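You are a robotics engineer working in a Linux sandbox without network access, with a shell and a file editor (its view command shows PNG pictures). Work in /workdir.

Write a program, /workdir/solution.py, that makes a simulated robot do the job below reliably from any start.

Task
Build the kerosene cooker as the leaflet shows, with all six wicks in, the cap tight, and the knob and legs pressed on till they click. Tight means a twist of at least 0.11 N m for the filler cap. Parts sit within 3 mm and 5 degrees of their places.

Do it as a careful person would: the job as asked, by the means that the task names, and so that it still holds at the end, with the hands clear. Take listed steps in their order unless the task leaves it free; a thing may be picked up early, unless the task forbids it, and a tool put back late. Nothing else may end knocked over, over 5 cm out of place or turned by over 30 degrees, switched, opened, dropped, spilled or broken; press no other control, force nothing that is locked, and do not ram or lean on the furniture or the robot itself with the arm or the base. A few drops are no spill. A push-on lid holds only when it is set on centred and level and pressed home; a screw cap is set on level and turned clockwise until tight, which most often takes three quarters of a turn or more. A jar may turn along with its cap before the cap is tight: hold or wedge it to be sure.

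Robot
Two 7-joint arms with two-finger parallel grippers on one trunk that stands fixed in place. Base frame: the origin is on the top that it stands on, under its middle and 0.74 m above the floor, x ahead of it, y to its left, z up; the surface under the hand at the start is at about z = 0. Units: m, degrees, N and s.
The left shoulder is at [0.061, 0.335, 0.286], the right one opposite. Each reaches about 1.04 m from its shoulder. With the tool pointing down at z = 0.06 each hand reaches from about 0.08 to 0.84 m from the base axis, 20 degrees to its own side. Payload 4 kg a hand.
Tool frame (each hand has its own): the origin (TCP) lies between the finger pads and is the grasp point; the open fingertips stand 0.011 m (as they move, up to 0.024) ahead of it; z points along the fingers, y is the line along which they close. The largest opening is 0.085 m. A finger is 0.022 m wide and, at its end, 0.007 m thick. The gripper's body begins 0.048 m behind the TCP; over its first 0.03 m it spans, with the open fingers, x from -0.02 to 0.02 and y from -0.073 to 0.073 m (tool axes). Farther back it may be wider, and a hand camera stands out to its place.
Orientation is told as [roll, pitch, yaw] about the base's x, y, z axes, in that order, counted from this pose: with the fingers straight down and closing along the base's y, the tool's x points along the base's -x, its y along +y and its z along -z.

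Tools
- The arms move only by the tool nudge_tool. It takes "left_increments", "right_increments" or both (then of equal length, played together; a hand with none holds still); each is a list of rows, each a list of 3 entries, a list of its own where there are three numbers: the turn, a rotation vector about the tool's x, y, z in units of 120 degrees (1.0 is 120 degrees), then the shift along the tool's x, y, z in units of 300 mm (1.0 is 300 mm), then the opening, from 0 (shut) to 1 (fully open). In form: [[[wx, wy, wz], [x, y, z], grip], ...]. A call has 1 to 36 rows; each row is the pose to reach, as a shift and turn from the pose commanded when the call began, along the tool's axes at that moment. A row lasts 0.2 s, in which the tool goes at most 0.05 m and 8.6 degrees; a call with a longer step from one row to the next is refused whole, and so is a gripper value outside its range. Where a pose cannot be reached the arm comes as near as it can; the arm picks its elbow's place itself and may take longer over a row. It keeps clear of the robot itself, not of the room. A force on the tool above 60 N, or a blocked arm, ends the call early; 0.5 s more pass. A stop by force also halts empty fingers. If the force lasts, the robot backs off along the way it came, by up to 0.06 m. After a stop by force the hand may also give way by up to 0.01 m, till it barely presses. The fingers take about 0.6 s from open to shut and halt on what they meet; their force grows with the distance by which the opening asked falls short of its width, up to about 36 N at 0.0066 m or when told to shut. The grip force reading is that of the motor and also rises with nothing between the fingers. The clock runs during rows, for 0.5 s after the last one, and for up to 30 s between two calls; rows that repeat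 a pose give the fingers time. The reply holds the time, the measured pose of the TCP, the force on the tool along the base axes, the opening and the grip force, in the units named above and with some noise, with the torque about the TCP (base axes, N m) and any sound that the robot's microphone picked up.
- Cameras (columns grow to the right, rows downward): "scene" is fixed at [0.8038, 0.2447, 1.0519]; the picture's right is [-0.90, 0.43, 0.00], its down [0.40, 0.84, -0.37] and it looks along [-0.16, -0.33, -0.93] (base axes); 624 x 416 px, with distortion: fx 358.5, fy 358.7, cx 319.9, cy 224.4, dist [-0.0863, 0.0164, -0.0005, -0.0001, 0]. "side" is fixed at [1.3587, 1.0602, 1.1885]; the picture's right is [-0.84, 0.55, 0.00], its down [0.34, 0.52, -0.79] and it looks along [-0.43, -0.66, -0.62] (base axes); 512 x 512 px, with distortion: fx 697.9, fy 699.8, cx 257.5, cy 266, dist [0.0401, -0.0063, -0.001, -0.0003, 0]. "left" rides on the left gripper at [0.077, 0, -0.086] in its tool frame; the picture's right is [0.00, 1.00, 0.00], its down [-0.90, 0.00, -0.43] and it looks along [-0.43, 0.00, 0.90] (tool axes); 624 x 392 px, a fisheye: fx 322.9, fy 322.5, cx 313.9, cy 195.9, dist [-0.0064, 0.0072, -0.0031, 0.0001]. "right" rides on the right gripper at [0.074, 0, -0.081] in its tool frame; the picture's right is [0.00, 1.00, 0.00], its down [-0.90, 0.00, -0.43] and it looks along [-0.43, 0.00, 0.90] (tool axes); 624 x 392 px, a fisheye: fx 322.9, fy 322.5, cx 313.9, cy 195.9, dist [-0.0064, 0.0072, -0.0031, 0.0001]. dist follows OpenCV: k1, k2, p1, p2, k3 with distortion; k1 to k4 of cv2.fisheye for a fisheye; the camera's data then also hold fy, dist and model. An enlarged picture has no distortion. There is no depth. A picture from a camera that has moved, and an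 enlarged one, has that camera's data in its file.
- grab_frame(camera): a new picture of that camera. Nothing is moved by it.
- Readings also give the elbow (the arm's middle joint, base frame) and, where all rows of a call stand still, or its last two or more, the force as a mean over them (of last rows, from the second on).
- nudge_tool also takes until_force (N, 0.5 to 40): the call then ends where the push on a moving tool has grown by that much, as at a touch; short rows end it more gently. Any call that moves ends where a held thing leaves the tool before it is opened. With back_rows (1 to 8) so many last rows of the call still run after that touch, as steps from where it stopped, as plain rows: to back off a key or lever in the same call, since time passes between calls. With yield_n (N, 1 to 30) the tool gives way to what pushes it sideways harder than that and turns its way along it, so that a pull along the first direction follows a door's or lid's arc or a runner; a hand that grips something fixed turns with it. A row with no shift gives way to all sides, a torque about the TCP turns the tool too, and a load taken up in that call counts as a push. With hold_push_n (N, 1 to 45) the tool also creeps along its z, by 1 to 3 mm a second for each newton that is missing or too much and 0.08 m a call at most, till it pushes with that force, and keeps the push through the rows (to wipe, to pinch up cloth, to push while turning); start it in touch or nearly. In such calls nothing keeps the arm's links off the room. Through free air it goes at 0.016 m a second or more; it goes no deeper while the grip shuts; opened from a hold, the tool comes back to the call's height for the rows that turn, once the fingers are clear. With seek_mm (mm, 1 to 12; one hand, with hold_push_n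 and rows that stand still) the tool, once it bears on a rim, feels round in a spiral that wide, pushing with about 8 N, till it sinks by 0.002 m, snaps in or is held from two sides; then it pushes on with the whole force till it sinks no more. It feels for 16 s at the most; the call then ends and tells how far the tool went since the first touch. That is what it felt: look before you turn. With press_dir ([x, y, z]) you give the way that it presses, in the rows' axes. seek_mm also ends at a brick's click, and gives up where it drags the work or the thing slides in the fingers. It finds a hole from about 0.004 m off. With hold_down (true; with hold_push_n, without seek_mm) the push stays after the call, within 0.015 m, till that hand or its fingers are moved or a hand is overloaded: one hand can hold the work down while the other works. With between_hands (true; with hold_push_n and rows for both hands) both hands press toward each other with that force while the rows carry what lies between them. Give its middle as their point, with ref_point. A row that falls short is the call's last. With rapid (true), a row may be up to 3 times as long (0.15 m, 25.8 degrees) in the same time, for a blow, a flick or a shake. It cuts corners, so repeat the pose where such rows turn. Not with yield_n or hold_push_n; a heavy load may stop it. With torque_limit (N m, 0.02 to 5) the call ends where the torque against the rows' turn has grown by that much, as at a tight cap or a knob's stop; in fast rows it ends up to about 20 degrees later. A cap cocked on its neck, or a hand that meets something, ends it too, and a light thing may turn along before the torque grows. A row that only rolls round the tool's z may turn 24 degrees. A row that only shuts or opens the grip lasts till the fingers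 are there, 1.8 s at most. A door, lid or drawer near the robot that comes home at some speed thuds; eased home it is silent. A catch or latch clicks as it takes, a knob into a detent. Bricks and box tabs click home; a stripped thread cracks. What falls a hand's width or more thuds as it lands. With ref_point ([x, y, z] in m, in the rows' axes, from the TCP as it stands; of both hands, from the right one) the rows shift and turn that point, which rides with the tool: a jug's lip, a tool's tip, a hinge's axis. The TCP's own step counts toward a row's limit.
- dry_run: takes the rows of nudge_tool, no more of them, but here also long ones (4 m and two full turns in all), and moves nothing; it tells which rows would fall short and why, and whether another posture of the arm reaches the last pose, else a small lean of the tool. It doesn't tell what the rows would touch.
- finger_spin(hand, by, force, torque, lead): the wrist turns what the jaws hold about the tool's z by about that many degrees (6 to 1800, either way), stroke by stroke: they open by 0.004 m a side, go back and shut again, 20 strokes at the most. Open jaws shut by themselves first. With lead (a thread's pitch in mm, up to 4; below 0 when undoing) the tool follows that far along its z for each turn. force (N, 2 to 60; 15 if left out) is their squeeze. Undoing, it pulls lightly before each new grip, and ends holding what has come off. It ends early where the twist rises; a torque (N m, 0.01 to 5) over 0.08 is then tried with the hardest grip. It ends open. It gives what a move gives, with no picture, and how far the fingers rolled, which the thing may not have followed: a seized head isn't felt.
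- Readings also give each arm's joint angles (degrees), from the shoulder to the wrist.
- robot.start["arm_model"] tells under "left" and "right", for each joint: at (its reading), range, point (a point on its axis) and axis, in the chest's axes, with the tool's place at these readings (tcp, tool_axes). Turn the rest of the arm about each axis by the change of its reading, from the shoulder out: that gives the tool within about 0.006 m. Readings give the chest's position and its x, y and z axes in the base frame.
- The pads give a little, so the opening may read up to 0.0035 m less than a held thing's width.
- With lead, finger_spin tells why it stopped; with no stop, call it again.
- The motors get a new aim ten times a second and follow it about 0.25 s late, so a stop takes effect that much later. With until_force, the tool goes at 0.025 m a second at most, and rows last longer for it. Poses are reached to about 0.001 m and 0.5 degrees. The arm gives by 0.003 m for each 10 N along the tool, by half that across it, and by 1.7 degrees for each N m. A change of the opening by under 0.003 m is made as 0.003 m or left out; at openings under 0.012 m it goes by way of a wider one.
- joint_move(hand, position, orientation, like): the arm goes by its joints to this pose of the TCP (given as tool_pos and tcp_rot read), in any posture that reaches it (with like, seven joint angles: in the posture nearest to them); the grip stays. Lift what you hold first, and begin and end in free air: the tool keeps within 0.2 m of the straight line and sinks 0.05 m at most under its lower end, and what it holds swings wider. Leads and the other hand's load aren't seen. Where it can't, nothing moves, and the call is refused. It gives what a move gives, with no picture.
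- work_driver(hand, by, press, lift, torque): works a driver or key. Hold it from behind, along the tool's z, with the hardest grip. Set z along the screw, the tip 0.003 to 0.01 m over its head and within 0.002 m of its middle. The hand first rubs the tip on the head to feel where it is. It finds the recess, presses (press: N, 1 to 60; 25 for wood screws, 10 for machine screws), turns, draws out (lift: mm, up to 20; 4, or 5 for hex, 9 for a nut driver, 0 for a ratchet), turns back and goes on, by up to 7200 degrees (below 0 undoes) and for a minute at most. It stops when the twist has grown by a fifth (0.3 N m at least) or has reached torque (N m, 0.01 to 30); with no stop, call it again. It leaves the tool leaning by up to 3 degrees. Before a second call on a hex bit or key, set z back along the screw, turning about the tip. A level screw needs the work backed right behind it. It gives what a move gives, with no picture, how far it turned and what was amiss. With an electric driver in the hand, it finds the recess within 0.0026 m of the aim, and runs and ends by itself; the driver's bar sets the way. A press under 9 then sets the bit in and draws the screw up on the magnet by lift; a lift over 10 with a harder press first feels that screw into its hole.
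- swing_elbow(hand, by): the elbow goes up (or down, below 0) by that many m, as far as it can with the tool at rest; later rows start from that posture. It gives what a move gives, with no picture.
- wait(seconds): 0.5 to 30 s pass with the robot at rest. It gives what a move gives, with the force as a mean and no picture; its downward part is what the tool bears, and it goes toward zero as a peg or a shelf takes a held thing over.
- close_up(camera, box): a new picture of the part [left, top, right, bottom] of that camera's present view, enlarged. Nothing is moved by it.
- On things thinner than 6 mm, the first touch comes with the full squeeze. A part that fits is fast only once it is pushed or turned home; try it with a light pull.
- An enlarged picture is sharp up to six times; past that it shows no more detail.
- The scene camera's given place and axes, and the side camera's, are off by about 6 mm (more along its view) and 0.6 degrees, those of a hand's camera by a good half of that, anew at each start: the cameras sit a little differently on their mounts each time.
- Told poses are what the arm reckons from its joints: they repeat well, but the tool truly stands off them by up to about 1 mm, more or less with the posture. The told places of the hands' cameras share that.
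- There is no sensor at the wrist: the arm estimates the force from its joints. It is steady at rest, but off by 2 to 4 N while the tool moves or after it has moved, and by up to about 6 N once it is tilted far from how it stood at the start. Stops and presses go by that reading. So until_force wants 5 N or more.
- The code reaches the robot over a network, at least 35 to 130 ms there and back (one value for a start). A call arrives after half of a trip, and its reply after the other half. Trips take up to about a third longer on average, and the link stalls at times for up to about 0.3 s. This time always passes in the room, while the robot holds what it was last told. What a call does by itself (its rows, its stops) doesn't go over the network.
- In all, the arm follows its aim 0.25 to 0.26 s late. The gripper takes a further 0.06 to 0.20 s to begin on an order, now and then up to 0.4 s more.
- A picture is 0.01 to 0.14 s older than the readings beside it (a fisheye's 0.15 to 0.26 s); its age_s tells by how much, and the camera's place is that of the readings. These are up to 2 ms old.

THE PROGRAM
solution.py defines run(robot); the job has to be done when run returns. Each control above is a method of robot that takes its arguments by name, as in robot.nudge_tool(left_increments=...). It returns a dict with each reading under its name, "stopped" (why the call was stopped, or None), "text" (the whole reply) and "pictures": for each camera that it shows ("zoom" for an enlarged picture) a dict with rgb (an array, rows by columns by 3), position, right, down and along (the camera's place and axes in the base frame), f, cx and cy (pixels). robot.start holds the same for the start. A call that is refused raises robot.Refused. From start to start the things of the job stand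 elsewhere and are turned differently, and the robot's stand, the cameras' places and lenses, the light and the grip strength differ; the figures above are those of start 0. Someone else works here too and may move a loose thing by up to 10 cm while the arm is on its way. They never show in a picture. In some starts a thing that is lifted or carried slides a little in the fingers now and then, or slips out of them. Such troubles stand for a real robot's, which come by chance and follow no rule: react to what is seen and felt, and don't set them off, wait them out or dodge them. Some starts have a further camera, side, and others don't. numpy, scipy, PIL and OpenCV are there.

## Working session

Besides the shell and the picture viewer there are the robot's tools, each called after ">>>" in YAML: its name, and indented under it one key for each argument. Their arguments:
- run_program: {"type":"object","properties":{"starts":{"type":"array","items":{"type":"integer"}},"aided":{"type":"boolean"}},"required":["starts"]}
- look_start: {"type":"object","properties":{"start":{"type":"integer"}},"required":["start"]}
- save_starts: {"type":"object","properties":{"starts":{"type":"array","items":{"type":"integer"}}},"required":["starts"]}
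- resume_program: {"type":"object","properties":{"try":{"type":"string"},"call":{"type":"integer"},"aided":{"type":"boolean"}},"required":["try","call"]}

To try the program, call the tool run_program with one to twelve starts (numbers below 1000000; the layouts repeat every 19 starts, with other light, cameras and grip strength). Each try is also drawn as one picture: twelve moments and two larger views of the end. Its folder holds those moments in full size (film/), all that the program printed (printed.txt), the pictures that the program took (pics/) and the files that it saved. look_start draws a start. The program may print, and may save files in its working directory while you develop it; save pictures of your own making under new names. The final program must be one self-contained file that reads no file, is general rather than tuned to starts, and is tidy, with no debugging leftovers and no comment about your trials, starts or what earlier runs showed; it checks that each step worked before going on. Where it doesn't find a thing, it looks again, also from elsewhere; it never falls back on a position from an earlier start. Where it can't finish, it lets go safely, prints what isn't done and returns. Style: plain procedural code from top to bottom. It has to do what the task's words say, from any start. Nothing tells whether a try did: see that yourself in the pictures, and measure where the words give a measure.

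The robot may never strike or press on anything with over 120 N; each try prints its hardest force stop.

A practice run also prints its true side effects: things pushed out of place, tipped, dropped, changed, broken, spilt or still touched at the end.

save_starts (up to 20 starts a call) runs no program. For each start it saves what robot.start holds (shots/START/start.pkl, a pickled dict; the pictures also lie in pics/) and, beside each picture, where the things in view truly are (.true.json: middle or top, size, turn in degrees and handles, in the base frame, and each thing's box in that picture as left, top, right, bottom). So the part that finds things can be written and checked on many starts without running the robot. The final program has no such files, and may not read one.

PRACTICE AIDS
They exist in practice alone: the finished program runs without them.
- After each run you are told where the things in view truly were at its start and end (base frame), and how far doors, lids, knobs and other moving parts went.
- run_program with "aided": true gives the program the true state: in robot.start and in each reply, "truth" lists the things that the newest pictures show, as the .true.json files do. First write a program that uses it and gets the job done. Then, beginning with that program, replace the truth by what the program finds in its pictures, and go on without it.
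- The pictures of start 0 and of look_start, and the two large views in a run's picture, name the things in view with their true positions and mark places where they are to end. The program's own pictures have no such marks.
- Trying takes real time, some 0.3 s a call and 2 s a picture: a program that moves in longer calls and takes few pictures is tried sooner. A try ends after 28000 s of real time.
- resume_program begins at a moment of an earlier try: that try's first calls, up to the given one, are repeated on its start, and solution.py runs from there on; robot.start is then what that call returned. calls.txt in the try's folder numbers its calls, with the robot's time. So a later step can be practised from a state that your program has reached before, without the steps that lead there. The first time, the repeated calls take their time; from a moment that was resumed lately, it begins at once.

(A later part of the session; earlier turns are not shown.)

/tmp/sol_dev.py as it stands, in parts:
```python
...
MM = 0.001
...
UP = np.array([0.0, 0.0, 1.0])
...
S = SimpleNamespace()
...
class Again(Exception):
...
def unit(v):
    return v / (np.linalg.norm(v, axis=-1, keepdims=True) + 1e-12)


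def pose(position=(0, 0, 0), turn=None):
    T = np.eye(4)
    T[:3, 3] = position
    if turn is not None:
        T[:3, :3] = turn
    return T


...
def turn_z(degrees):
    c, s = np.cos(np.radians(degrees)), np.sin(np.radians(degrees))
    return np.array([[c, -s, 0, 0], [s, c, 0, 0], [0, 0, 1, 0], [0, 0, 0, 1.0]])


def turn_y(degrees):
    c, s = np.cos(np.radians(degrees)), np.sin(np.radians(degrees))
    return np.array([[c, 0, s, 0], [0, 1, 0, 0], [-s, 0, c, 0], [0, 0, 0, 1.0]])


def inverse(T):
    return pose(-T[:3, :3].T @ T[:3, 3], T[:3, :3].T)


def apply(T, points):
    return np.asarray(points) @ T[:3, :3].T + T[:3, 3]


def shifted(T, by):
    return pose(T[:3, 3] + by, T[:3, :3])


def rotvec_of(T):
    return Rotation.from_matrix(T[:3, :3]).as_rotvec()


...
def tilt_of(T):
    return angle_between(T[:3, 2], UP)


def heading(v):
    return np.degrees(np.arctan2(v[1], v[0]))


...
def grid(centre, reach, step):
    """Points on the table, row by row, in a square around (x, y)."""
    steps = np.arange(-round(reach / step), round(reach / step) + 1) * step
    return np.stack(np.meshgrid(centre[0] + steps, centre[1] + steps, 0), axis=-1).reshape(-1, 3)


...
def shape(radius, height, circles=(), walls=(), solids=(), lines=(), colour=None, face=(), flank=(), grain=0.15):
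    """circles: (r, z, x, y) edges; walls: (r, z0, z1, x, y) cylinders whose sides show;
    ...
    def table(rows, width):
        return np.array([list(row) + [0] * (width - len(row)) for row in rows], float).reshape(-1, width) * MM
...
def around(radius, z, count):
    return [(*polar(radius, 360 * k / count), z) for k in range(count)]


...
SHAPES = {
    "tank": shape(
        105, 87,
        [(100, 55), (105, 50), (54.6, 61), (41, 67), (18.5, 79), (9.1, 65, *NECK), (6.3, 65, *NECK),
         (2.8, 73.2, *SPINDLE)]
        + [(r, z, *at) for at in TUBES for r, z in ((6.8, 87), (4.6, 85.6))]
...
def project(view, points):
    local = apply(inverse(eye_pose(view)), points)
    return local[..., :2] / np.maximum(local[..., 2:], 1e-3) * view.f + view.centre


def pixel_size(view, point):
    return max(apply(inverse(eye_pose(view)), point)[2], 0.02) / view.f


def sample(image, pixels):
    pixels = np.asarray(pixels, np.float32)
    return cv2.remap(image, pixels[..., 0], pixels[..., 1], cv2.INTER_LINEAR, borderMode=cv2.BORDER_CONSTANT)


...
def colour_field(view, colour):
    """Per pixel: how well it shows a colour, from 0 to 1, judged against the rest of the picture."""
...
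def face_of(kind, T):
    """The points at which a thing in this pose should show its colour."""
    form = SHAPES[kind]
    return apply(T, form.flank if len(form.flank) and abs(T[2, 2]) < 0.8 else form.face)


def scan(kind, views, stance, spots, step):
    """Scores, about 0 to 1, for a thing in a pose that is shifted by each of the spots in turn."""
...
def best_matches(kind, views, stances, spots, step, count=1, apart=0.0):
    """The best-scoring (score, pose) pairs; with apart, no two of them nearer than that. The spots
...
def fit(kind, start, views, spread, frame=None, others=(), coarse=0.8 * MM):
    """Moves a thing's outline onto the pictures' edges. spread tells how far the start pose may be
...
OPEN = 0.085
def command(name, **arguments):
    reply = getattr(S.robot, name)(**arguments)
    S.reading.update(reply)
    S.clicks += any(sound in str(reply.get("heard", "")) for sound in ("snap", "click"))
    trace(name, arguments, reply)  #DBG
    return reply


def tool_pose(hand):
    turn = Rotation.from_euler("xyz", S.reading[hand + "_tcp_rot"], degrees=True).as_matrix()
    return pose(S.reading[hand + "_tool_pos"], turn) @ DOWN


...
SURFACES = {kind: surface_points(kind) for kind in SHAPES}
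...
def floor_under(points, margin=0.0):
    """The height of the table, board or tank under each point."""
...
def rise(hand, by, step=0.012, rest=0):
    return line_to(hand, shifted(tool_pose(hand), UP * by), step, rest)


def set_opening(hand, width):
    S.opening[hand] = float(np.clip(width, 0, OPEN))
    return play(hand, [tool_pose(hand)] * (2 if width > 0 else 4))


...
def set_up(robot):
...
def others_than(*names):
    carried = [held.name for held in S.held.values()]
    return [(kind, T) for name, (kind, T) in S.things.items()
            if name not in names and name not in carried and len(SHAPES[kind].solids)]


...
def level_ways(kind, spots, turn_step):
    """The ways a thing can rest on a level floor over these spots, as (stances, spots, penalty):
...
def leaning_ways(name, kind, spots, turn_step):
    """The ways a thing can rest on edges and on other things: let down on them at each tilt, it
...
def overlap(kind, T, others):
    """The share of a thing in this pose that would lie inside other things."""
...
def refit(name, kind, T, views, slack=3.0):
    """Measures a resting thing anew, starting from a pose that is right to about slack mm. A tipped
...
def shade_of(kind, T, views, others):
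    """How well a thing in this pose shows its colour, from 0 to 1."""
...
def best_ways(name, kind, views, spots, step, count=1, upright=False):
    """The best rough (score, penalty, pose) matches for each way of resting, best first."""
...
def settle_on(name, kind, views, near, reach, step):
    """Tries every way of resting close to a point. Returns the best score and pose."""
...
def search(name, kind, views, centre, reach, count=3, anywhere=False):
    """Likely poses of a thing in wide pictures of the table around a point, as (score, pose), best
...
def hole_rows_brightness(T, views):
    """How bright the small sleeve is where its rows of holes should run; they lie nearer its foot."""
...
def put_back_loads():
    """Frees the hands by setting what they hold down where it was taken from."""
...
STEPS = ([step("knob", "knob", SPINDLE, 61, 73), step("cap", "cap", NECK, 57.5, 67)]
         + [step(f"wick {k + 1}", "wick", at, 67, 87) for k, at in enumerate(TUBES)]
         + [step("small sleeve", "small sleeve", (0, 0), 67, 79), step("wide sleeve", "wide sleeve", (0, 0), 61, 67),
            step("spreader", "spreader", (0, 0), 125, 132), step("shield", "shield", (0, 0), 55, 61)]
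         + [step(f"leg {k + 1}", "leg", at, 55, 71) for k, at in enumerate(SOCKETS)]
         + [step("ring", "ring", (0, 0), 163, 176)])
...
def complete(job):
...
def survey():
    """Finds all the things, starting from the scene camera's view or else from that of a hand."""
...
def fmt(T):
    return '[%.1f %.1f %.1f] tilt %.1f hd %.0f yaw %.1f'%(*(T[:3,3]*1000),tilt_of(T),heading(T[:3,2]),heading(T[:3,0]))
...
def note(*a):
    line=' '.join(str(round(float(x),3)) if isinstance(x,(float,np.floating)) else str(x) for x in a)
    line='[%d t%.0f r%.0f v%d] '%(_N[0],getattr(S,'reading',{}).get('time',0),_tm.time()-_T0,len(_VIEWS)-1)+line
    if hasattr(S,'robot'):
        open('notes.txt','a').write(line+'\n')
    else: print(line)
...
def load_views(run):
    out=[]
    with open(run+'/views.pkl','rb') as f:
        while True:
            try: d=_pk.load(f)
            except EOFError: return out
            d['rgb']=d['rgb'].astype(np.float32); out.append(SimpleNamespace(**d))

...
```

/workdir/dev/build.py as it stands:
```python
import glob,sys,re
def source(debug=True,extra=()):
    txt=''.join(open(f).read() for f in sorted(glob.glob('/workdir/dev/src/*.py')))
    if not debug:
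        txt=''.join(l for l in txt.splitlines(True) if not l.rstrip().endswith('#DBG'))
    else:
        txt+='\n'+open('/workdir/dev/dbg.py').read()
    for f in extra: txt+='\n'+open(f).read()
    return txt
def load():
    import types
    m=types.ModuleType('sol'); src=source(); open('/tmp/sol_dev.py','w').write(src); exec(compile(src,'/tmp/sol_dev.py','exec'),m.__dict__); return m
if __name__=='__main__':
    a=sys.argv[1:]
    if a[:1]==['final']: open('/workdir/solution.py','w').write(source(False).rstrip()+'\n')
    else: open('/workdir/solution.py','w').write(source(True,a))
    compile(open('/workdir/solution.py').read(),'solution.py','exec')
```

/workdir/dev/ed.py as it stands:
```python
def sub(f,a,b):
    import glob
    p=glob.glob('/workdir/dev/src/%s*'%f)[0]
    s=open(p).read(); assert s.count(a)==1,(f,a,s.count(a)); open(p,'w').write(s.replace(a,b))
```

View /tmp/a.png

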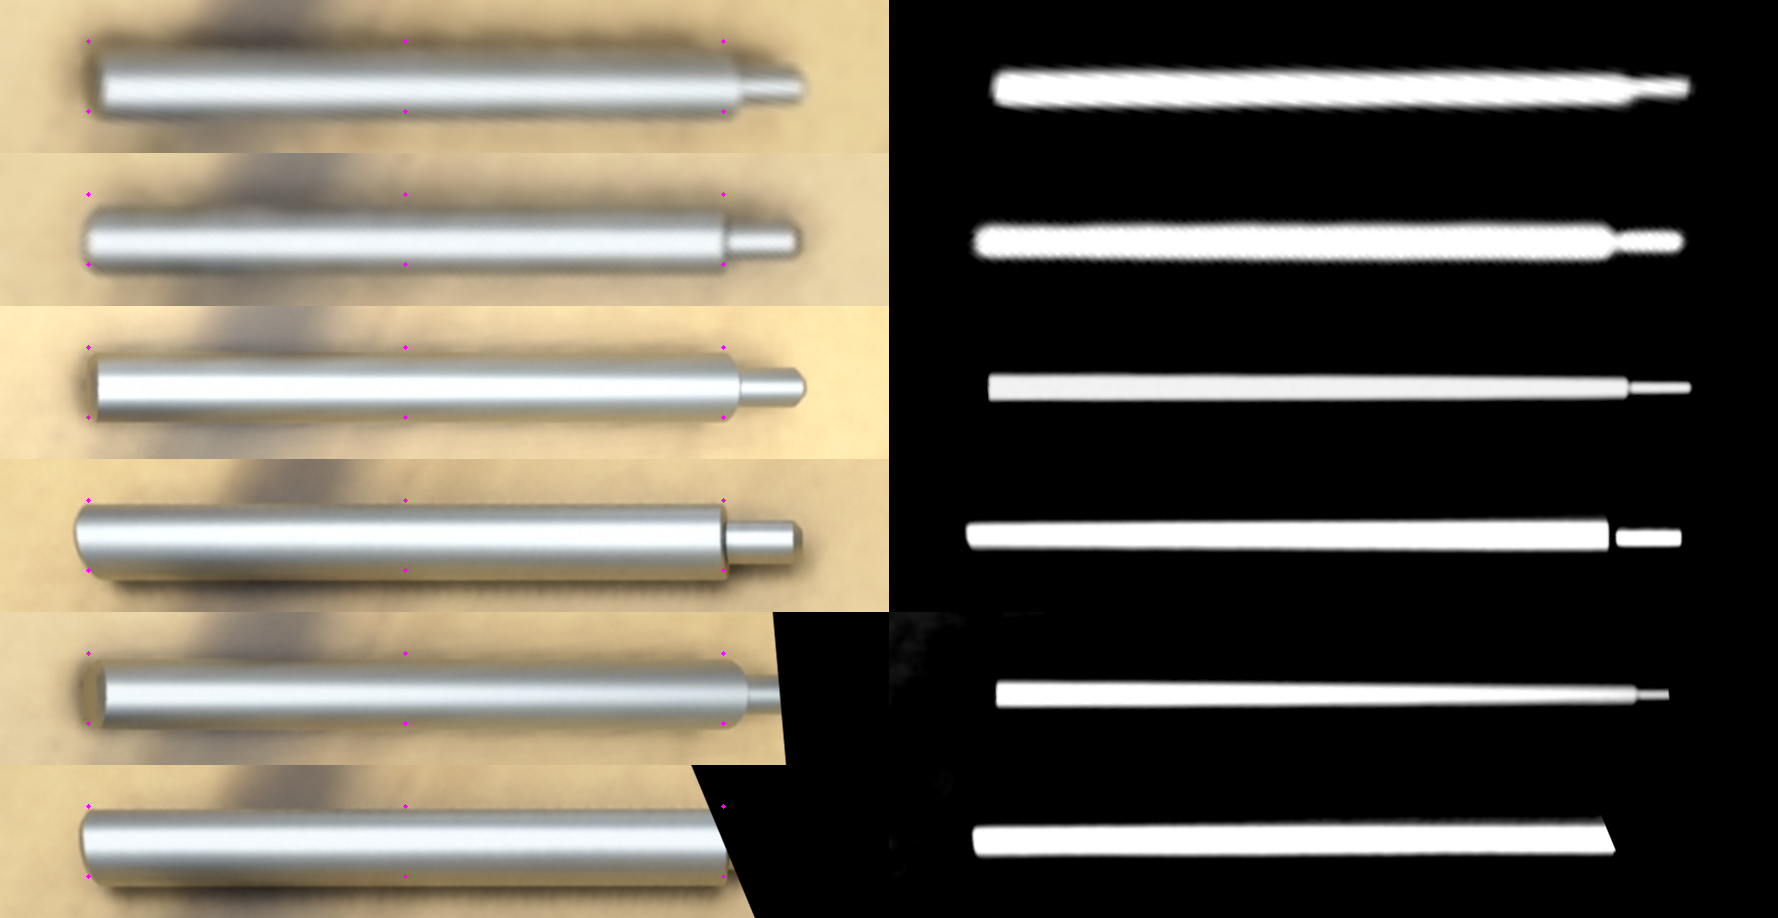

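```bash
cd /workdir/dev; cat > /tmp/p.py <<'EOF'
from ed import sub
def between(f,a,b,new):
    import glob
    p=glob.glob('/workdir/dev/src/%s*'%f)[0]; s=open(p).read(); i=s.index(a); j=s.index(b,i); open(p,'w').write(s[:i]+new+s[j:])
sub('20','colour=None, face=(), flank=(), grain=0.15):','colour=None, face=(), grain=0.15):')
sub('20','''face: points that should show the named colour; flank: those that do when it lies on its side;
    grain: how far ribs make the edges stray."""''','''face: points that should show the named colour; grain: how far ribs make the edges stray."""''')
sub('20','face=table(face, 3), flank=table(flank, 3), grain','face=table(face, 3), grain')
sub('20','face=around(1.2, 40, 3), flank=[(0, 0, z) for z in range(4, 40, 8)]),','face=[(0, 0, z) for z in (20, 27, 33, 37, 39)]),')
sub('20','''[(0, 6, 0.8, 108), (0, 3.3, 108, 119)],
                 colour="white", face=[(0, 0, 121)], flank=[(0, 0, z) for z in range(3, 120, 10)]),''','''[(0, 6, 0.8, 108), (0, 3.3, 108, 119)]),
    "leg gleam": shape(6, 121, [(1.7, 120.5), (2.8, 0.5)], [(3.1, 2, 106), (1.9, 109, 120)], [(0, 1, 1, 120)],
                       colour="white", face=[(0, 0, z) for z in range(2, 121, 9)], grain=0.9),''')
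sub('20','''    "leg pin": shape(6, 20, [(1.9, 20), (5.75, 7)], [(3.3, 8, 17.5), (6, 0, 7)], [(0, 6, 0, 7), (0, 3.3, 7, 18)]),
''','')
sub('20','''def middle_of(kind, T):''','''def look_of(kind, T):
    """The shape to go by in pictures. A polished leg that lies mirrors the floor, and shows only its gleam."""
    return "leg gleam" if kind == "leg" and abs(T[2, 2]) < 0.4 else kind


def middle_of(kind, T):''')
between('30','def face_of(','def scan(','')
sub('30','''    form, scores = SHAPES[kind], np.zeros(len(spots))
''','''    kind = look_of(kind, stance)
    form, scores = SHAPES[kind], np.zeros(len(spots))
''')
sub('30','face_of(kind, T), offsets)','apply(T, form.face), offsets)')
sub('30','''    frame = pose(middle_of(kind, start), start[:3, :3]) if frame is None else frame
''','''    kind = look_of(kind, start)
    frame = pose(middle_of(kind, start), start[:3, :3]) if frame is None else frame
''')
sub('30','''    finest = min(pixel_size(view, middle_of(kind, start)) for view in views)
''','''    finest = max(min(pixel_size(view, middle_of(kind, start)) for view in views), SHAPES[kind].grain - 0.3 * MM)
''')
sub('60','''    colour, points, shades = SHAPES[kind].colour, face_of(kind, T), []
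''','''    form, shades = SHAPES[look_of(kind, T)], []
    colour, points = form.colour, apply(T, form.face)
''')
between('60','    if kind == "leg" and tilt_of(T) > 30:','    if kind + " bore" not in','''    if look_of(kind, T) == "leg gleam":
        note("pin", gleam_at_top(T, views), gleam_at_top(flipped, views))  #DBG
        return min((T, flipped), key=lambda U: gleam_at_top(U, views))
''')
sub('60','def right_way_round(','''def gleam_at_top(T, views):
    """How broad a lying leg's gleam is where its thin pin should be."""
    across = unit(np.cross(T[:3, 2], UP))
    points = np.array([apply(T, UP * z * MM) + across * y * MM for z in range(110, 117) for y in np.arange(-6, 6, 0.3)])
    return np.mean([sample(colour_field(view, "white"), project(view, points)[None]) for view in views])


def right_way_round(''')
EOF
PYTHONPATH=. python3 /tmp/p.py; cat > t34.py <<'EOF'
import build,sys,time; M=build.load(); globals().update(M.__dict__)
V=load_views('/workdir/runs/019_start3'); S.verbose=1
for a,c,r in ((75,(0.512,-0.2786),.15),(79,None,.25)):
    v=V[a]; S.mount_error=v.mount_error; S.held={}; S.things=dict(v.things); c=c or S.things['right board'][1][:2,3]
    t=time.time()
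    search('leg 3','leg',V[a:a+2],np.array(c),r,4,anywhere=True)
    print(time.time()-t)
for a in (83,91):
    sc,T=settle_on('leg 3','leg',V[a:a+2],np.array([.49,-.32,0]),.016,.0016); print(sc,fmt(T))
    T,sh=refit('leg 3','leg',T,V[a:a+2],1.0); print(sh,fmt(right_way_round('leg 3','leg',T,V[a:a+2])))
    for v in V[a:a+2]: U,sh=refit('leg 3','leg',T,[v]); print('   ',sh,fmt(U))
EOF
python3 t34.py
```

```text
[0 t0 r6 v-1]    cand leg 0.655 0.596 0.977 0.0 0.674 [467.9 -372.2 14.9] tilt 89.9 hd 64 yaw 64.6
[0 t0 r8 v-1]    cand leg 0.323 0.34 0.764 0.0 0.335 [507.9 -288.9 15.0] tilt 90.0 hd -116 yaw 64.1
[0 t0 r8 v-1]    cand leg 0.208 0.255 0.5 0.0 0.183 [463.3 -343.7 9.0] tilt 0.2 hd 168 yaw 0.0
[0 t0 r8 v-1]    cand leg 0.206 0.195 0.5 0.0 0.108 [455.7 -349.1 33.2] tilt 8.3 hd 25 yaw 39.7
[0 t0 r9 v-1]    cand leg 0.465 0.449 0.874 0.0 0.486 [515.0 -273.5 15.0] tilt 90.0 hd -116 yaw 64.2
[0 t0 r10 v-1]    cand leg 0.393 0.368 0.797 0.0 0.383 [478.7 -349.7 15.0] tilt 90.0 hd 65 yaw 65.1
9.675195693969727
[0 t0 r20 v-1]    cand leg 0.635 0.618 0.972 0.0 0.684 [467.0 -370.0 15.0] tilt 90.0 hd 65 yaw 64.6
[0 t0 r22 v-1]    cand leg 0.227 0.44 0.5 0.0 0.297 [568.8 -163.3 75.4] tilt 16.5 hd -99 yaw 75.2
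11.849337100982666
[0 t0 r24 v-1]    cand leg 0.574 0.6 0.935 0.0 0.644 [469.6 -370.0 15.1] tilt 90.1 hd 65 yaw -115.1
0.6435961905103256 [469.6 -370.0 15.1] tilt 90.1 hd 65 yaw -115.1
[0 t0 r24 v-1] pin 0.189 0.349
0.576541903396596 [469.4 -370.0 15.1] tilt 90.1 hd 65 yaw -115.3
    0.5819262322617412 [468.7 -369.8 15.1] tilt 90.1 hd 64 yaw -116.0
    0.6003419109204821 [471.1 -371.1 15.2] tilt 90.1 hd 66 yaw -114.2
[0 t0 r26 v-1]    cand leg 0.53 0.558 0.781 0.0 0.555 [469.0 -373.1 15.0] tilt 90.0 hd 65 yaw -115.1
0.5554340431361596 [469.0 -373.1 15.0] tilt 90.0 hd 65 yaw -115.1
[0 t0 r26 v-1] pin 0.086 0.373
0.5481147817528886 [468.8 -373.0 15.0] tilt 90.0 hd 64 yaw -115.0
    0.5209290911687936 [468.1 -373.5 15.0] tilt 90.0 hd 65 yaw -110.0
    0.6147760343402663 [470.0 -372.4 15.0] tilt 90.0 hd 64 yaw -115.2
```

```bash
cd /workdir/dev; cat > e9.py <<'EOF'
import random as _rnd
_play=play; _D=SimpleNamespace(at=None,rng=None)
def play(hand,path,**options):
    if _D.at is not None and hand in S.held and not options and len(path)>7 and np.linalg.norm((path[-1]-tool_pose(hand))[:2,3])>.05:
        k=min(int(_D.at*len(path)),len(path)-1,30); _D.at=None
        start=inverse(tool_pose(hand)); rows=[]; w=min(S.held[hand].width+.012,OPEN)
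        for i,T in enumerate((path+[path[-1]]*4)[:k+4]):
            st=start@T; rows.append([(np.degrees(rotvec_of(st))/120).tolist(),(st[:3,3]/.3).tolist(),w/OPEN if i>=k else 0])
        note('DROP',S.held[hand].name,k,len(path),fmt(path[k]@S.held[hand].pose))
        reply=command('nudge_tool',**{hand+'_increments':rows}); S.opening[hand]=w
        rise(hand,.04); set_opening(hand,0)
        return dict(reply,stopped='the held thing left the tool')
    return _play(hand,path,**options)
def run(robot):
    set_up(robot); rng=_rnd.Random(str(robot.start['left_tool_pos'])+str(robot.start['pictures']['scene']['f'])+SALT)
    survey()
    for job in STEPS:
        _D.at=rng.uniform(.1,FAR) if rng.random()<CHANCE.get(job.kind,.5) else None
        try: complete(job)
        except Trouble as e:
            print('FAILED',job.name,e); note('FAILED',job.name,e); put_back_loads(); S.bumps=0
    note('end',len(S.done))
def print(*a): note('print:',*a) if 'FAILED' not in a else __builtins__['print'](*a) if isinstance(__builtins__,dict) else __builtins__.print(*a)
SALT='a'; FAR=1.0; CHANCE={'wick':.35,'leg':.55}
EOF
(time python3 t21.py $(cd ../runs; ls -d 014_* 018_start1[1358] 018_start[24])) > /tmp/t21_a.txt 2>&1 &
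(time python3 t21.py $(cd ../runs; ls -d 018_start16 019_start{1,10,12,14,3,7,8})) > /tmp/t21_b.txt 2>&1; wait; cat /tmp/t21_[ab].txt | cut -c1-200
```

```text
Still running in the background as job /tmp/bash_jobs.1000/fe3cc1faf8f3 (pid 5476).
```

```bash
cat /tmp/t21_[ab].txt | cut -c1-200
```

```text
014_start0 shi 0.83 1 t0/0 | wid 0.78 2 t0/0 | sma 0.72 1 t0/0 | spr 0.71 1 t0/0 | cap 0.92 2 t0/0 | rin 0.75 11 t0/0 | kno 0.86 1 t0/0
014_start1 shi 0.88 3 t0/0 | wid 0.73 2 t0/0 | sma 0.77 2 t0/0 | spr 0.44 4 t17/28 | cap 0.85 2 t0/0 | rin 0.61 10 t0/0 | kno 0.90 2 t0/0
014_start17 shi 0.88 1 t0/0 | wid 0.75 1 t0/0 | sma 0.57 1 t90/90 | spr 0.64 1 t0/0 | cap 0.82 1 t180/180 | rin 0.69 9 t0/0 | kno 0.91 1 t0/0
014_start5 shi 0.87 1 t0/0 | wid 0.78 2 t0/0 | sma 0.75 4 t0/0 | spr 0.55 3 t23/22 | cap 0.89 4 t0/0 | rin 0.79 10 t0/0 | kno 0.87 1 t0/0
018_start16 shi 0.89 1 t0/0 | wid 0.75 2 t0/0 | sma 0.80 2 t0/0 | spr 0.75 1 t0/0 | cap 0.88 2 t28/30 | rin 0.83 9 t0/0 | kno 0.88 0 t0/0
019_start1 shi 0.86 3 t0/0 | wid 0.72 1 t0/0 | sma 0.77 2 t0/0 | spr 0.44 4 t18/28 | cap 0.83 2 t0/0 | rin 0.61 10 t0/0 | kno 0.91 2 t0/0
019_start10 shi 0.98 1 t0/0 | wid 0.81 1 t0/0 | sma 0.81 1 t0/0 | spr 0.73 1 t0/0 | cap 0.94 1 t0/0 | rin 0.73 10 t0/0 | kno 0.68 1 t90/90
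019_start12 shi 0.86 1 t7/7 | wid 0.75 1 t0/0 | sma 0.76 1 t0/0 | spr 0.65 2 t0/0 | cap 0.88 1 t0/0 | rin 0.65 9 t0/0 | kno 0.81 1 t0/0
019_start14 shi 0.82 1 t0/0 | wid 0.76 1 t0/0 | sma 0.77 1 t0/0 | spr 0.70 1 t0/0 | cap 0.82 2 t0/0 | rin 0.70 9 t0/0 | kno 0.66 2 t90/90
```

```bash
cd /workdir/dev; pkill -f t21.py; cat > t36.py <<'EOF'
import build,sys,time,pickle; M=build.load(); globals().update(M.__dict__)
V=load_views('/workdir/runs/019_start1'); S.mount_error=V[12].mount_error; S.held={}; S.things=dict(V[7].things); S.verbose=1
T0=S.things.pop('spreader')[1]; print(fmt(T0),middle_of('spreader',T0)); vs=V[5:7]
spots=grid(middle_of('spreader',T0),.008,.0013)
for st,pl,pen in leaning_ways('spreader','spreader',spots,10):
    print(pen,len(st),sum(map(len,pl)))
    for sc,T in best_matches('spreader',vs,st,pl,.0013,3): print('  ',round(sc,3),fmt(T),middle_of('spreader',T).round(4))
    if pen==.03:
        for s,p in zip(st,pl):
            if abs(heading(s[:3,2])-heading(T0[:3,2]))<6: print(round(tilt_of(s)),len(p),p.mean(0).round(4))
print(scan('spreader',vs,T0,np.zeros((1,3)),.0013))
t=time.time(); search('spreader','spreader',vs,S.things['right board'][1][:2,3],.26); print(time.time()-t)
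EOF
python3 t36.py
```

```text
[813.5 -91.9 9.8] tilt 28.8 hd 44 yaw 45.2 [ 0.81805206 -0.08760339  0.02118762]
0.03 139 3301
   0.609 [813.3 -91.8 9.4] tilt 20.0 hd 40 yaw 40.0 [ 0.8168 -0.0889  0.0217]
   0.599 [813.9 -92.3 9.4] tilt 20.0 hd 50 yaw 50.0 [ 0.8168 -0.0889  0.0217]
   0.586 [812.0 -91.5 9.3] tilt 15.0 hd 50 yaw 50.0 [ 0.8142 -0.0889  0.0219]
10 41 [ 0.8194 -0.0855  0.0208]
15 38 [ 0.8196 -0.0861  0.0206]
20 70 [ 0.8199 -0.0866  0.0206]
25 24 [ 0.8181 -0.0864  0.0213]
35 19 [ 0.8153 -0.0856  0.0232]
40 6 [ 0.8222 -0.0941  0.0232]
0.05 269 4031
   0.269 [806.6 -103.1 27.6] tilt 65.0 hd 50 yaw 50.0 [ 0.8142 -0.0941  0.0331]
   0.242 [816.7 -78.7 30.2] tilt 130.0 hd -130 yaw -130.0 [ 0.8103 -0.0863  0.0218]
   0.233 [812.2 -96.9 16.8] tilt 45.0 hd 60 yaw 60.0 [ 0.8168 -0.0889  0.026 ]
0.13 199 6411
   0.385 [815.2 -91.8 28.0] tilt 160.0 hd 70 yaw -110.0 [ 0.8168 -0.0876  0.0158]
   0.377 [812.6 -90.4 28.0] tilt 160.0 hd 20 yaw -160.0 [ 0.8168 -0.0889  0.0158]
   0.376 [811.9 -91.8 30.0] tilt 155.0 hd 50 yaw -130.0 [ 0.8155 -0.0876  0.0183]
[0.60396612]
[0 t0 r53 v-1]    cand spreader 0.571 0.516 0.5 0.0 0.44 [812.7 -92.6 6.4] tilt 18.3 hd 49 yaw 40.9
[0 t0 r53 v-1]    cand spreader 0.518 0.438 0.5 0.0 0.398 [819.6 -86.9 0.0] tilt 0.0 hd 65 yaw 0.0
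[0 t0 r53 v-1]    cand spreader 0.48 0.405 0.5 0.0 0.364 [816.5 -88.8 9.0] tilt 0.0 hd 87 yaw 0.0
[0 t0 r53 v-1]    cand spreader 0.38 0.34 0.5 0.0 0.17 [814.1 -91.4 26.0] tilt 180.0 hd -148 yaw -180.0
[0 t0 r56 v-1]    cand spreader 0.376 0.256 0.5 0.0 0.226 [913.4 -179.5 0.0] tilt 0.0 hd -27 yaw 0.0
[0 t0 r56 v-1]    cand spreader 0.308 0.315 0.5 0.0 0.253 [904.1 -176.7 9.0] tilt 0.0 hd 172 yaw -0.0
[0 t0 r56 v-1]    cand spreader 0.246 0.384 0.5 0.0 0.169 [905.2 -177.3 26.0] tilt 180.0 hd 68 yaw -180.0
[0 t0 r57 v-1]    cand spreader 0.343 0.23 0.5 0.0 0.198 [912.5 -122.9 0.0] tilt 0.0 hd 89 yaw -0.0
[0 t0 r57 v-1]    cand spreader 0.226 0.201 0.5 0.0 0.117 [905.7 -126.9 2.6] tilt 7.6 hd -92 yaw 109.3
55.76180028915405
```

```bash
cd /workdir/dev; cat > /tmp/p.py <<'EOF'
from ed import sub
def between(f,a,b,new):
    import glob
    p=glob.glob('/workdir/dev/src/%s*'%f)[0]; s=open(p).read(); i=s.index(a); j=s.index(b,i); open(p,'w').write(s[:i]+new+s[j:])
between('60','def refit(','def shade_of(','''def refit(name, kind, T, views, slack=3.0):
    """Measures a resting thing anew, starting from a pose that is right to about slack mm. A tipped
    one is taken to stand on its lowest point, unless that is well off the floor."""
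    form, others, fits = SHAPES[kind], others_than(name), []
    swing = np.degrees(slack * MM / max(form.radius, form.height / 2))
    pivot = pose(middle_of(kind, T)) @ turn_z(heading(T[:3, 2]))
    level = min(tilt_of(T) % 90, -tilt_of(T) % 90) < 1.5
    if level and apply(T, SURFACES[kind])[:, 2].min() < floor_under(pivot[:3, 3], 0.005) + 0.002:
        return fit(kind, T, views, (slack, slack, 0.15, 0.15, 0.15, swing), pivot, others, slack / 2.5 * MM)
    for over in (0, -1, 1, -2, 2):
        start = pivot @ turn_y(over * min(swing + 1, 6)) @ inverse(pivot) @ T
        foot = min(apply(start, SURFACES[kind]), key=lambda point: point[2])
        gap = min((foot[2] - floor_under(foot, margin) for margin in (-0.003, 0.003)), key=abs)
        down = UP * gap * (abs(gap) < 0.005)
        spread = (slack, slack, 0.3 if abs(gap) < 0.005 else slack, swing, swing, swing)
        U, share = fit(kind, shifted(start, -down), views, spread, pose(foot - down, pivot[:3, :3]), others,
                       slack / 2.5 * MM)
        fits.append((U, share - 0.005 * abs(over)))
    return max(fits, key=lambda found: found[1])


''')
between('60','def best_ways(','def settle_on(','''def best_ways(name, kind, views, spots, step, count=1, most=1.0):
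    """The best rough (score, penalty, pose) matches for each way of resting whose penalty is not
    over most, best first."""
    form, rough = SHAPES[kind], []
    turns = np.clip(round(3 * max(form.radius, form.height / 2) / step), 12, 36 if form.radius > 0.01 else 90)
    ways = level_ways(kind, spots, 360 / turns) + (leaning_ways(name, kind, spots, 360 / turns) if most > 0.02 else [])
    for stances, places, penalty in [way for way in ways if way[2] <= most]:
        for score, T in best_matches("ring band" if kind == "ring" else kind, views, stances, places, step, count, 0.02):
            if kind == "ring":
                score, T = best_matches(kind, views, [T @ turn_z(a) for a in range(0, 120, 2)],
                                        grid((0, 0), step, step / 2), step)[0]
            rough.append((score - penalty - min(overlap(kind, T, others_than(name)), 0.3), penalty, T))
    return sorted(rough, key=lambda match: -match[0])


''')
between('60','    rough = best_ways(name, kind, views, spots, step, 2, upright=True)','def hole_rows_brightness(','''    places, found = [], []
    for most in (0.02, 1.0):
        rough = best_ways(name, kind, views, spots, step, count, most)
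        enough = len(found) + count
        for score, _, T in rough:
            middle = middle_of(kind, T)
            if (score >= min(0.6 * rough[0][0], rough[0][0]) and len(found) < enough
                    and all(np.linalg.norm(middle - other) > 2 * step for other in places)):
                places.append(middle)
                found.append(settle_on(name, kind, views, middle, 3 * step, step / 2))
                if found[-1][0] > 0.65:
                    break
        if max(score for score, _ in found) > 0.5:
            break
    return sorted(found, key=lambda match: -match[0])


''')
EOF
PYTHONPATH=. python3 /tmp/p.py; sed -i 's/^for st,pl,pen.*/for st,pl,pen in []:/' t36.py; python3 t36.py; (time timeout 500 python3 t21.py $(cd ../runs; ls -d 014_start{5,17} 018_start1[1358] 018_start[24])) > /tmp/t21_a.txt 2>&1 &
(time timeout 500 python3 t21.py $(cd ../runs; ls -d 018_start16 019_start{1,10,12,14,3,7,8})) > /tmp/t21_b.txt 2>&1; wait; cat /tmp/t21_[ab].txt | cut -c1-200
```

```text
[813.5 -91.9 9.8] tilt 28.8 hd 44 yaw 45.2 [ 0.81805206 -0.08760339  0.02118762]
[0.60396612]
[0 t0 r3 v-1]    cand spreader 0.58 0.663 0.5 0.0 0.553 [813.3 -92.1 10.0] tilt 29.4 hd 45 yaw 40.2
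[0 t0 r3 v-1]    cand spreader 0.519 0.438 0.5 0.0 0.398 [819.6 -86.9 0.0] tilt 0.0 hd 65 yaw 0.0
[0 t0 r3 v-1]    cand spreader 0.48 0.405 0.5 0.0 0.364 [816.5 -88.8 9.0] tilt 0.0 hd 87 yaw 0.0
[0 t0 r3 v-1]    cand spreader 0.38 0.34 0.5 0.0 0.17 [814.1 -91.4 26.0] tilt 180.0 hd -148 yaw -180.0
[0 t0 r4 v-1]    cand spreader 0.571 0.534 0.5 0.0 0.453 [812.3 -93.0 8.4] tilt 24.1 hd 47 yaw 41.1
[0 t0 r4 v-1]    cand spreader 0.518 0.438 0.5 0.0 0.398 [819.6 -86.9 0.0] tilt 0.0 hd 65 yaw 0.0
[0 t0 r5 v-1]    cand spreader 0.48 0.405 0.5 0.0 0.364 [816.5 -88.8 9.0] tilt 0.0 hd 87 yaw 0.0
[0 t0 r5 v-1]    cand spreader 0.38 0.34 0.5 0.0 0.17 [814.1 -91.4 26.0] tilt 180.0 hd -148 yaw -180.0
[0 t0 r7 v-1]    cand spreader 0.376 0.256 0.5 0.0 0.226 [913.4 -179.5 0.0] tilt 0.0 hd -27 yaw 0.0
[0 t0 r7 v-1]    cand spreader 0.308 0.315 0.5 0.0 0.253 [904.1 -176.7 9.0] tilt 0.0 hd 172 yaw -0.0
[0 t0 r7 v-1]    cand spreader 0.246 0.384 0.5 0.0 0.169 [905.2 -177.3 26.0] tilt 180.0 hd 68 yaw -180.0
7.0166239738464355
014_start17 shi 0.88 1 t0/0 | wid 0.75 1 t0/0 | sma 0.57 1 t90/90 | spr 0.64 1 t0/0 | cap 0.82 1 t180/180 | rin 0.69 9 t0/0 | kno 0.91 1 t0/0
014_start5 shi 0.87 1 t0/0 | wid 0.78 2 t0/0 | sma 0.75 4 t0/0 | spr 0.55 3 t23/22 | cap 0.89 4 t0/0 | rin 0.79 10 t0/0 | kno 0.87 1 t0/0
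018_start11 shi 0.96 0 t0/0 | wid 0.82 2 t0/0 | sma 0.77 1 t0/0 | spr 0.70 1 t0/0 | cap 0.96 2 t0/0 | rin 0.79 9 t0/0 | kno 0.87 1 t23/28
018_start13 shi 0.78 1 t0/0 | wid 0.76 1 t0/0 | sma 0.73 1 t0/0 | spr 0.56 1 t24/22 | cap 0.91 1 t0/0 | rin 0.72 9 t0/0 | kno 0.72 1 t90/90
018_start15 shi 0.85 1 t0/0 | wid 0.76 2 t0/0 | sma 0.76 2 t0/0 | spr 0.61 2 t28/26 | cap 0.85 2 t28/30 | rin 0.66 9 t0/0 | kno 0.88 1 t0/0
018_start18 shi 0.83 1 t0/0 | wid 0.75 2 t0/0 | sma 0.56 2 t90/90 | spr 0.68 2 t0/0 | cap 0.93 3 t0/0 | rin 0.69 10 t0/0 | kno 0.85 1 t0/0
018_start2 shi 0.80 1 t0/0 | wid 0.74 1 t0/0 | sma 0.53 1 t16/16 | spr 0.74 1 t0/0 | cap 0.83 1 t27/29 | rin 0.79 8 t0/0 | kno 0.75 2 t90/90
018_start4 shi 0.81 0 t0/0 | wid 0.70 1 t0/0 | sma 0.50 1 t19/18 | spr 0.67 0 t0/0 | cap 0.84 1 t25/28 | rin 0.82 9 t0/0 | kno 0.85 1 t0/0

real	3m42.357s
user	3m36.757s
sys	0m2.411s
018_start16 shi 0.89 1 t0/0 | wid 0.75 2 t0/0 | sma 0.80 2 t0/0 | spr 0.75 1 t0/0 | cap 0.88 1 t28/30 | rin 0.83 9 t0/0 | kno 0.88 0 t0/0
019_start1 shi 0.86 3 t0/0 | wid 0.72 1 t0/0 | sma 0.77 2 t0/0 | spr 0.55 2 t29/28 | cap 0.83 2 t0/0 | rin 0.61 10 t0/0 | kno 0.91 2 t0/0
019_start10 shi 0.98 1 t0/0 | wid 0.81 1 t0/0 | sma 0.81 1 t0/0 | spr 0.73 1 t0/0 | cap 0.94 1 t0/0 | rin 0.73 10 t0/0 | kno 0.68 1 t90/90
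019_start12 shi 0.86 1 t7/7 | wid 0.75 1 t0/0 | sma 0.76 1 t0/0 | spr 0.65 2 t0/0 | cap 0.88 1 t0/0 | rin 0.65 9 t0/0 | kno 0.81 1 t0/0
019_start14 shi 0.82 1 t0/0 | wid 0.76 1 t0/0 | sma 0.77 1 t0/0 | spr 0.70 1 t0/0 | cap 0.82 2 t0/0 | rin 0.70 9 t0/0 | kno 0.66 2 t90/90
019_start3 shi 0.86 0 t0/0 | wid 0.77 1 t0/0 | sma 0.77 1 t0/0 | spr 0.71 1 t0/0 | cap 0.92 1 t0/0 | rin 0.68 9 t0/0 | kno 0.84 1 t0/0
019_start7 shi 0.86 0 t0/0 | wid 0.80 2 t0/0 | sma 0.56 1 t14/13 | spr 0.71 1 t0/0 | cap 0.93 1 t0/0 | rin 0.72 8 t0/0 | kno 0.84 1 t0/0
019_start8 shi 1.02 1 t0/0 | wid 0.79 1 t0/0 | sma 0.80 1 t0/0 | spr 0.68 1 t0/0 | cap 0.94 1 t0/0 | rin 0.60 9 t0/0 | kno 0.86 0 t0/0

real	3m43.247s
user	3m39.955s
sys	0m1.851s
```

```bash
cd /workdir/dev
python3 build.py e9.py
```

```text
(no output)
```

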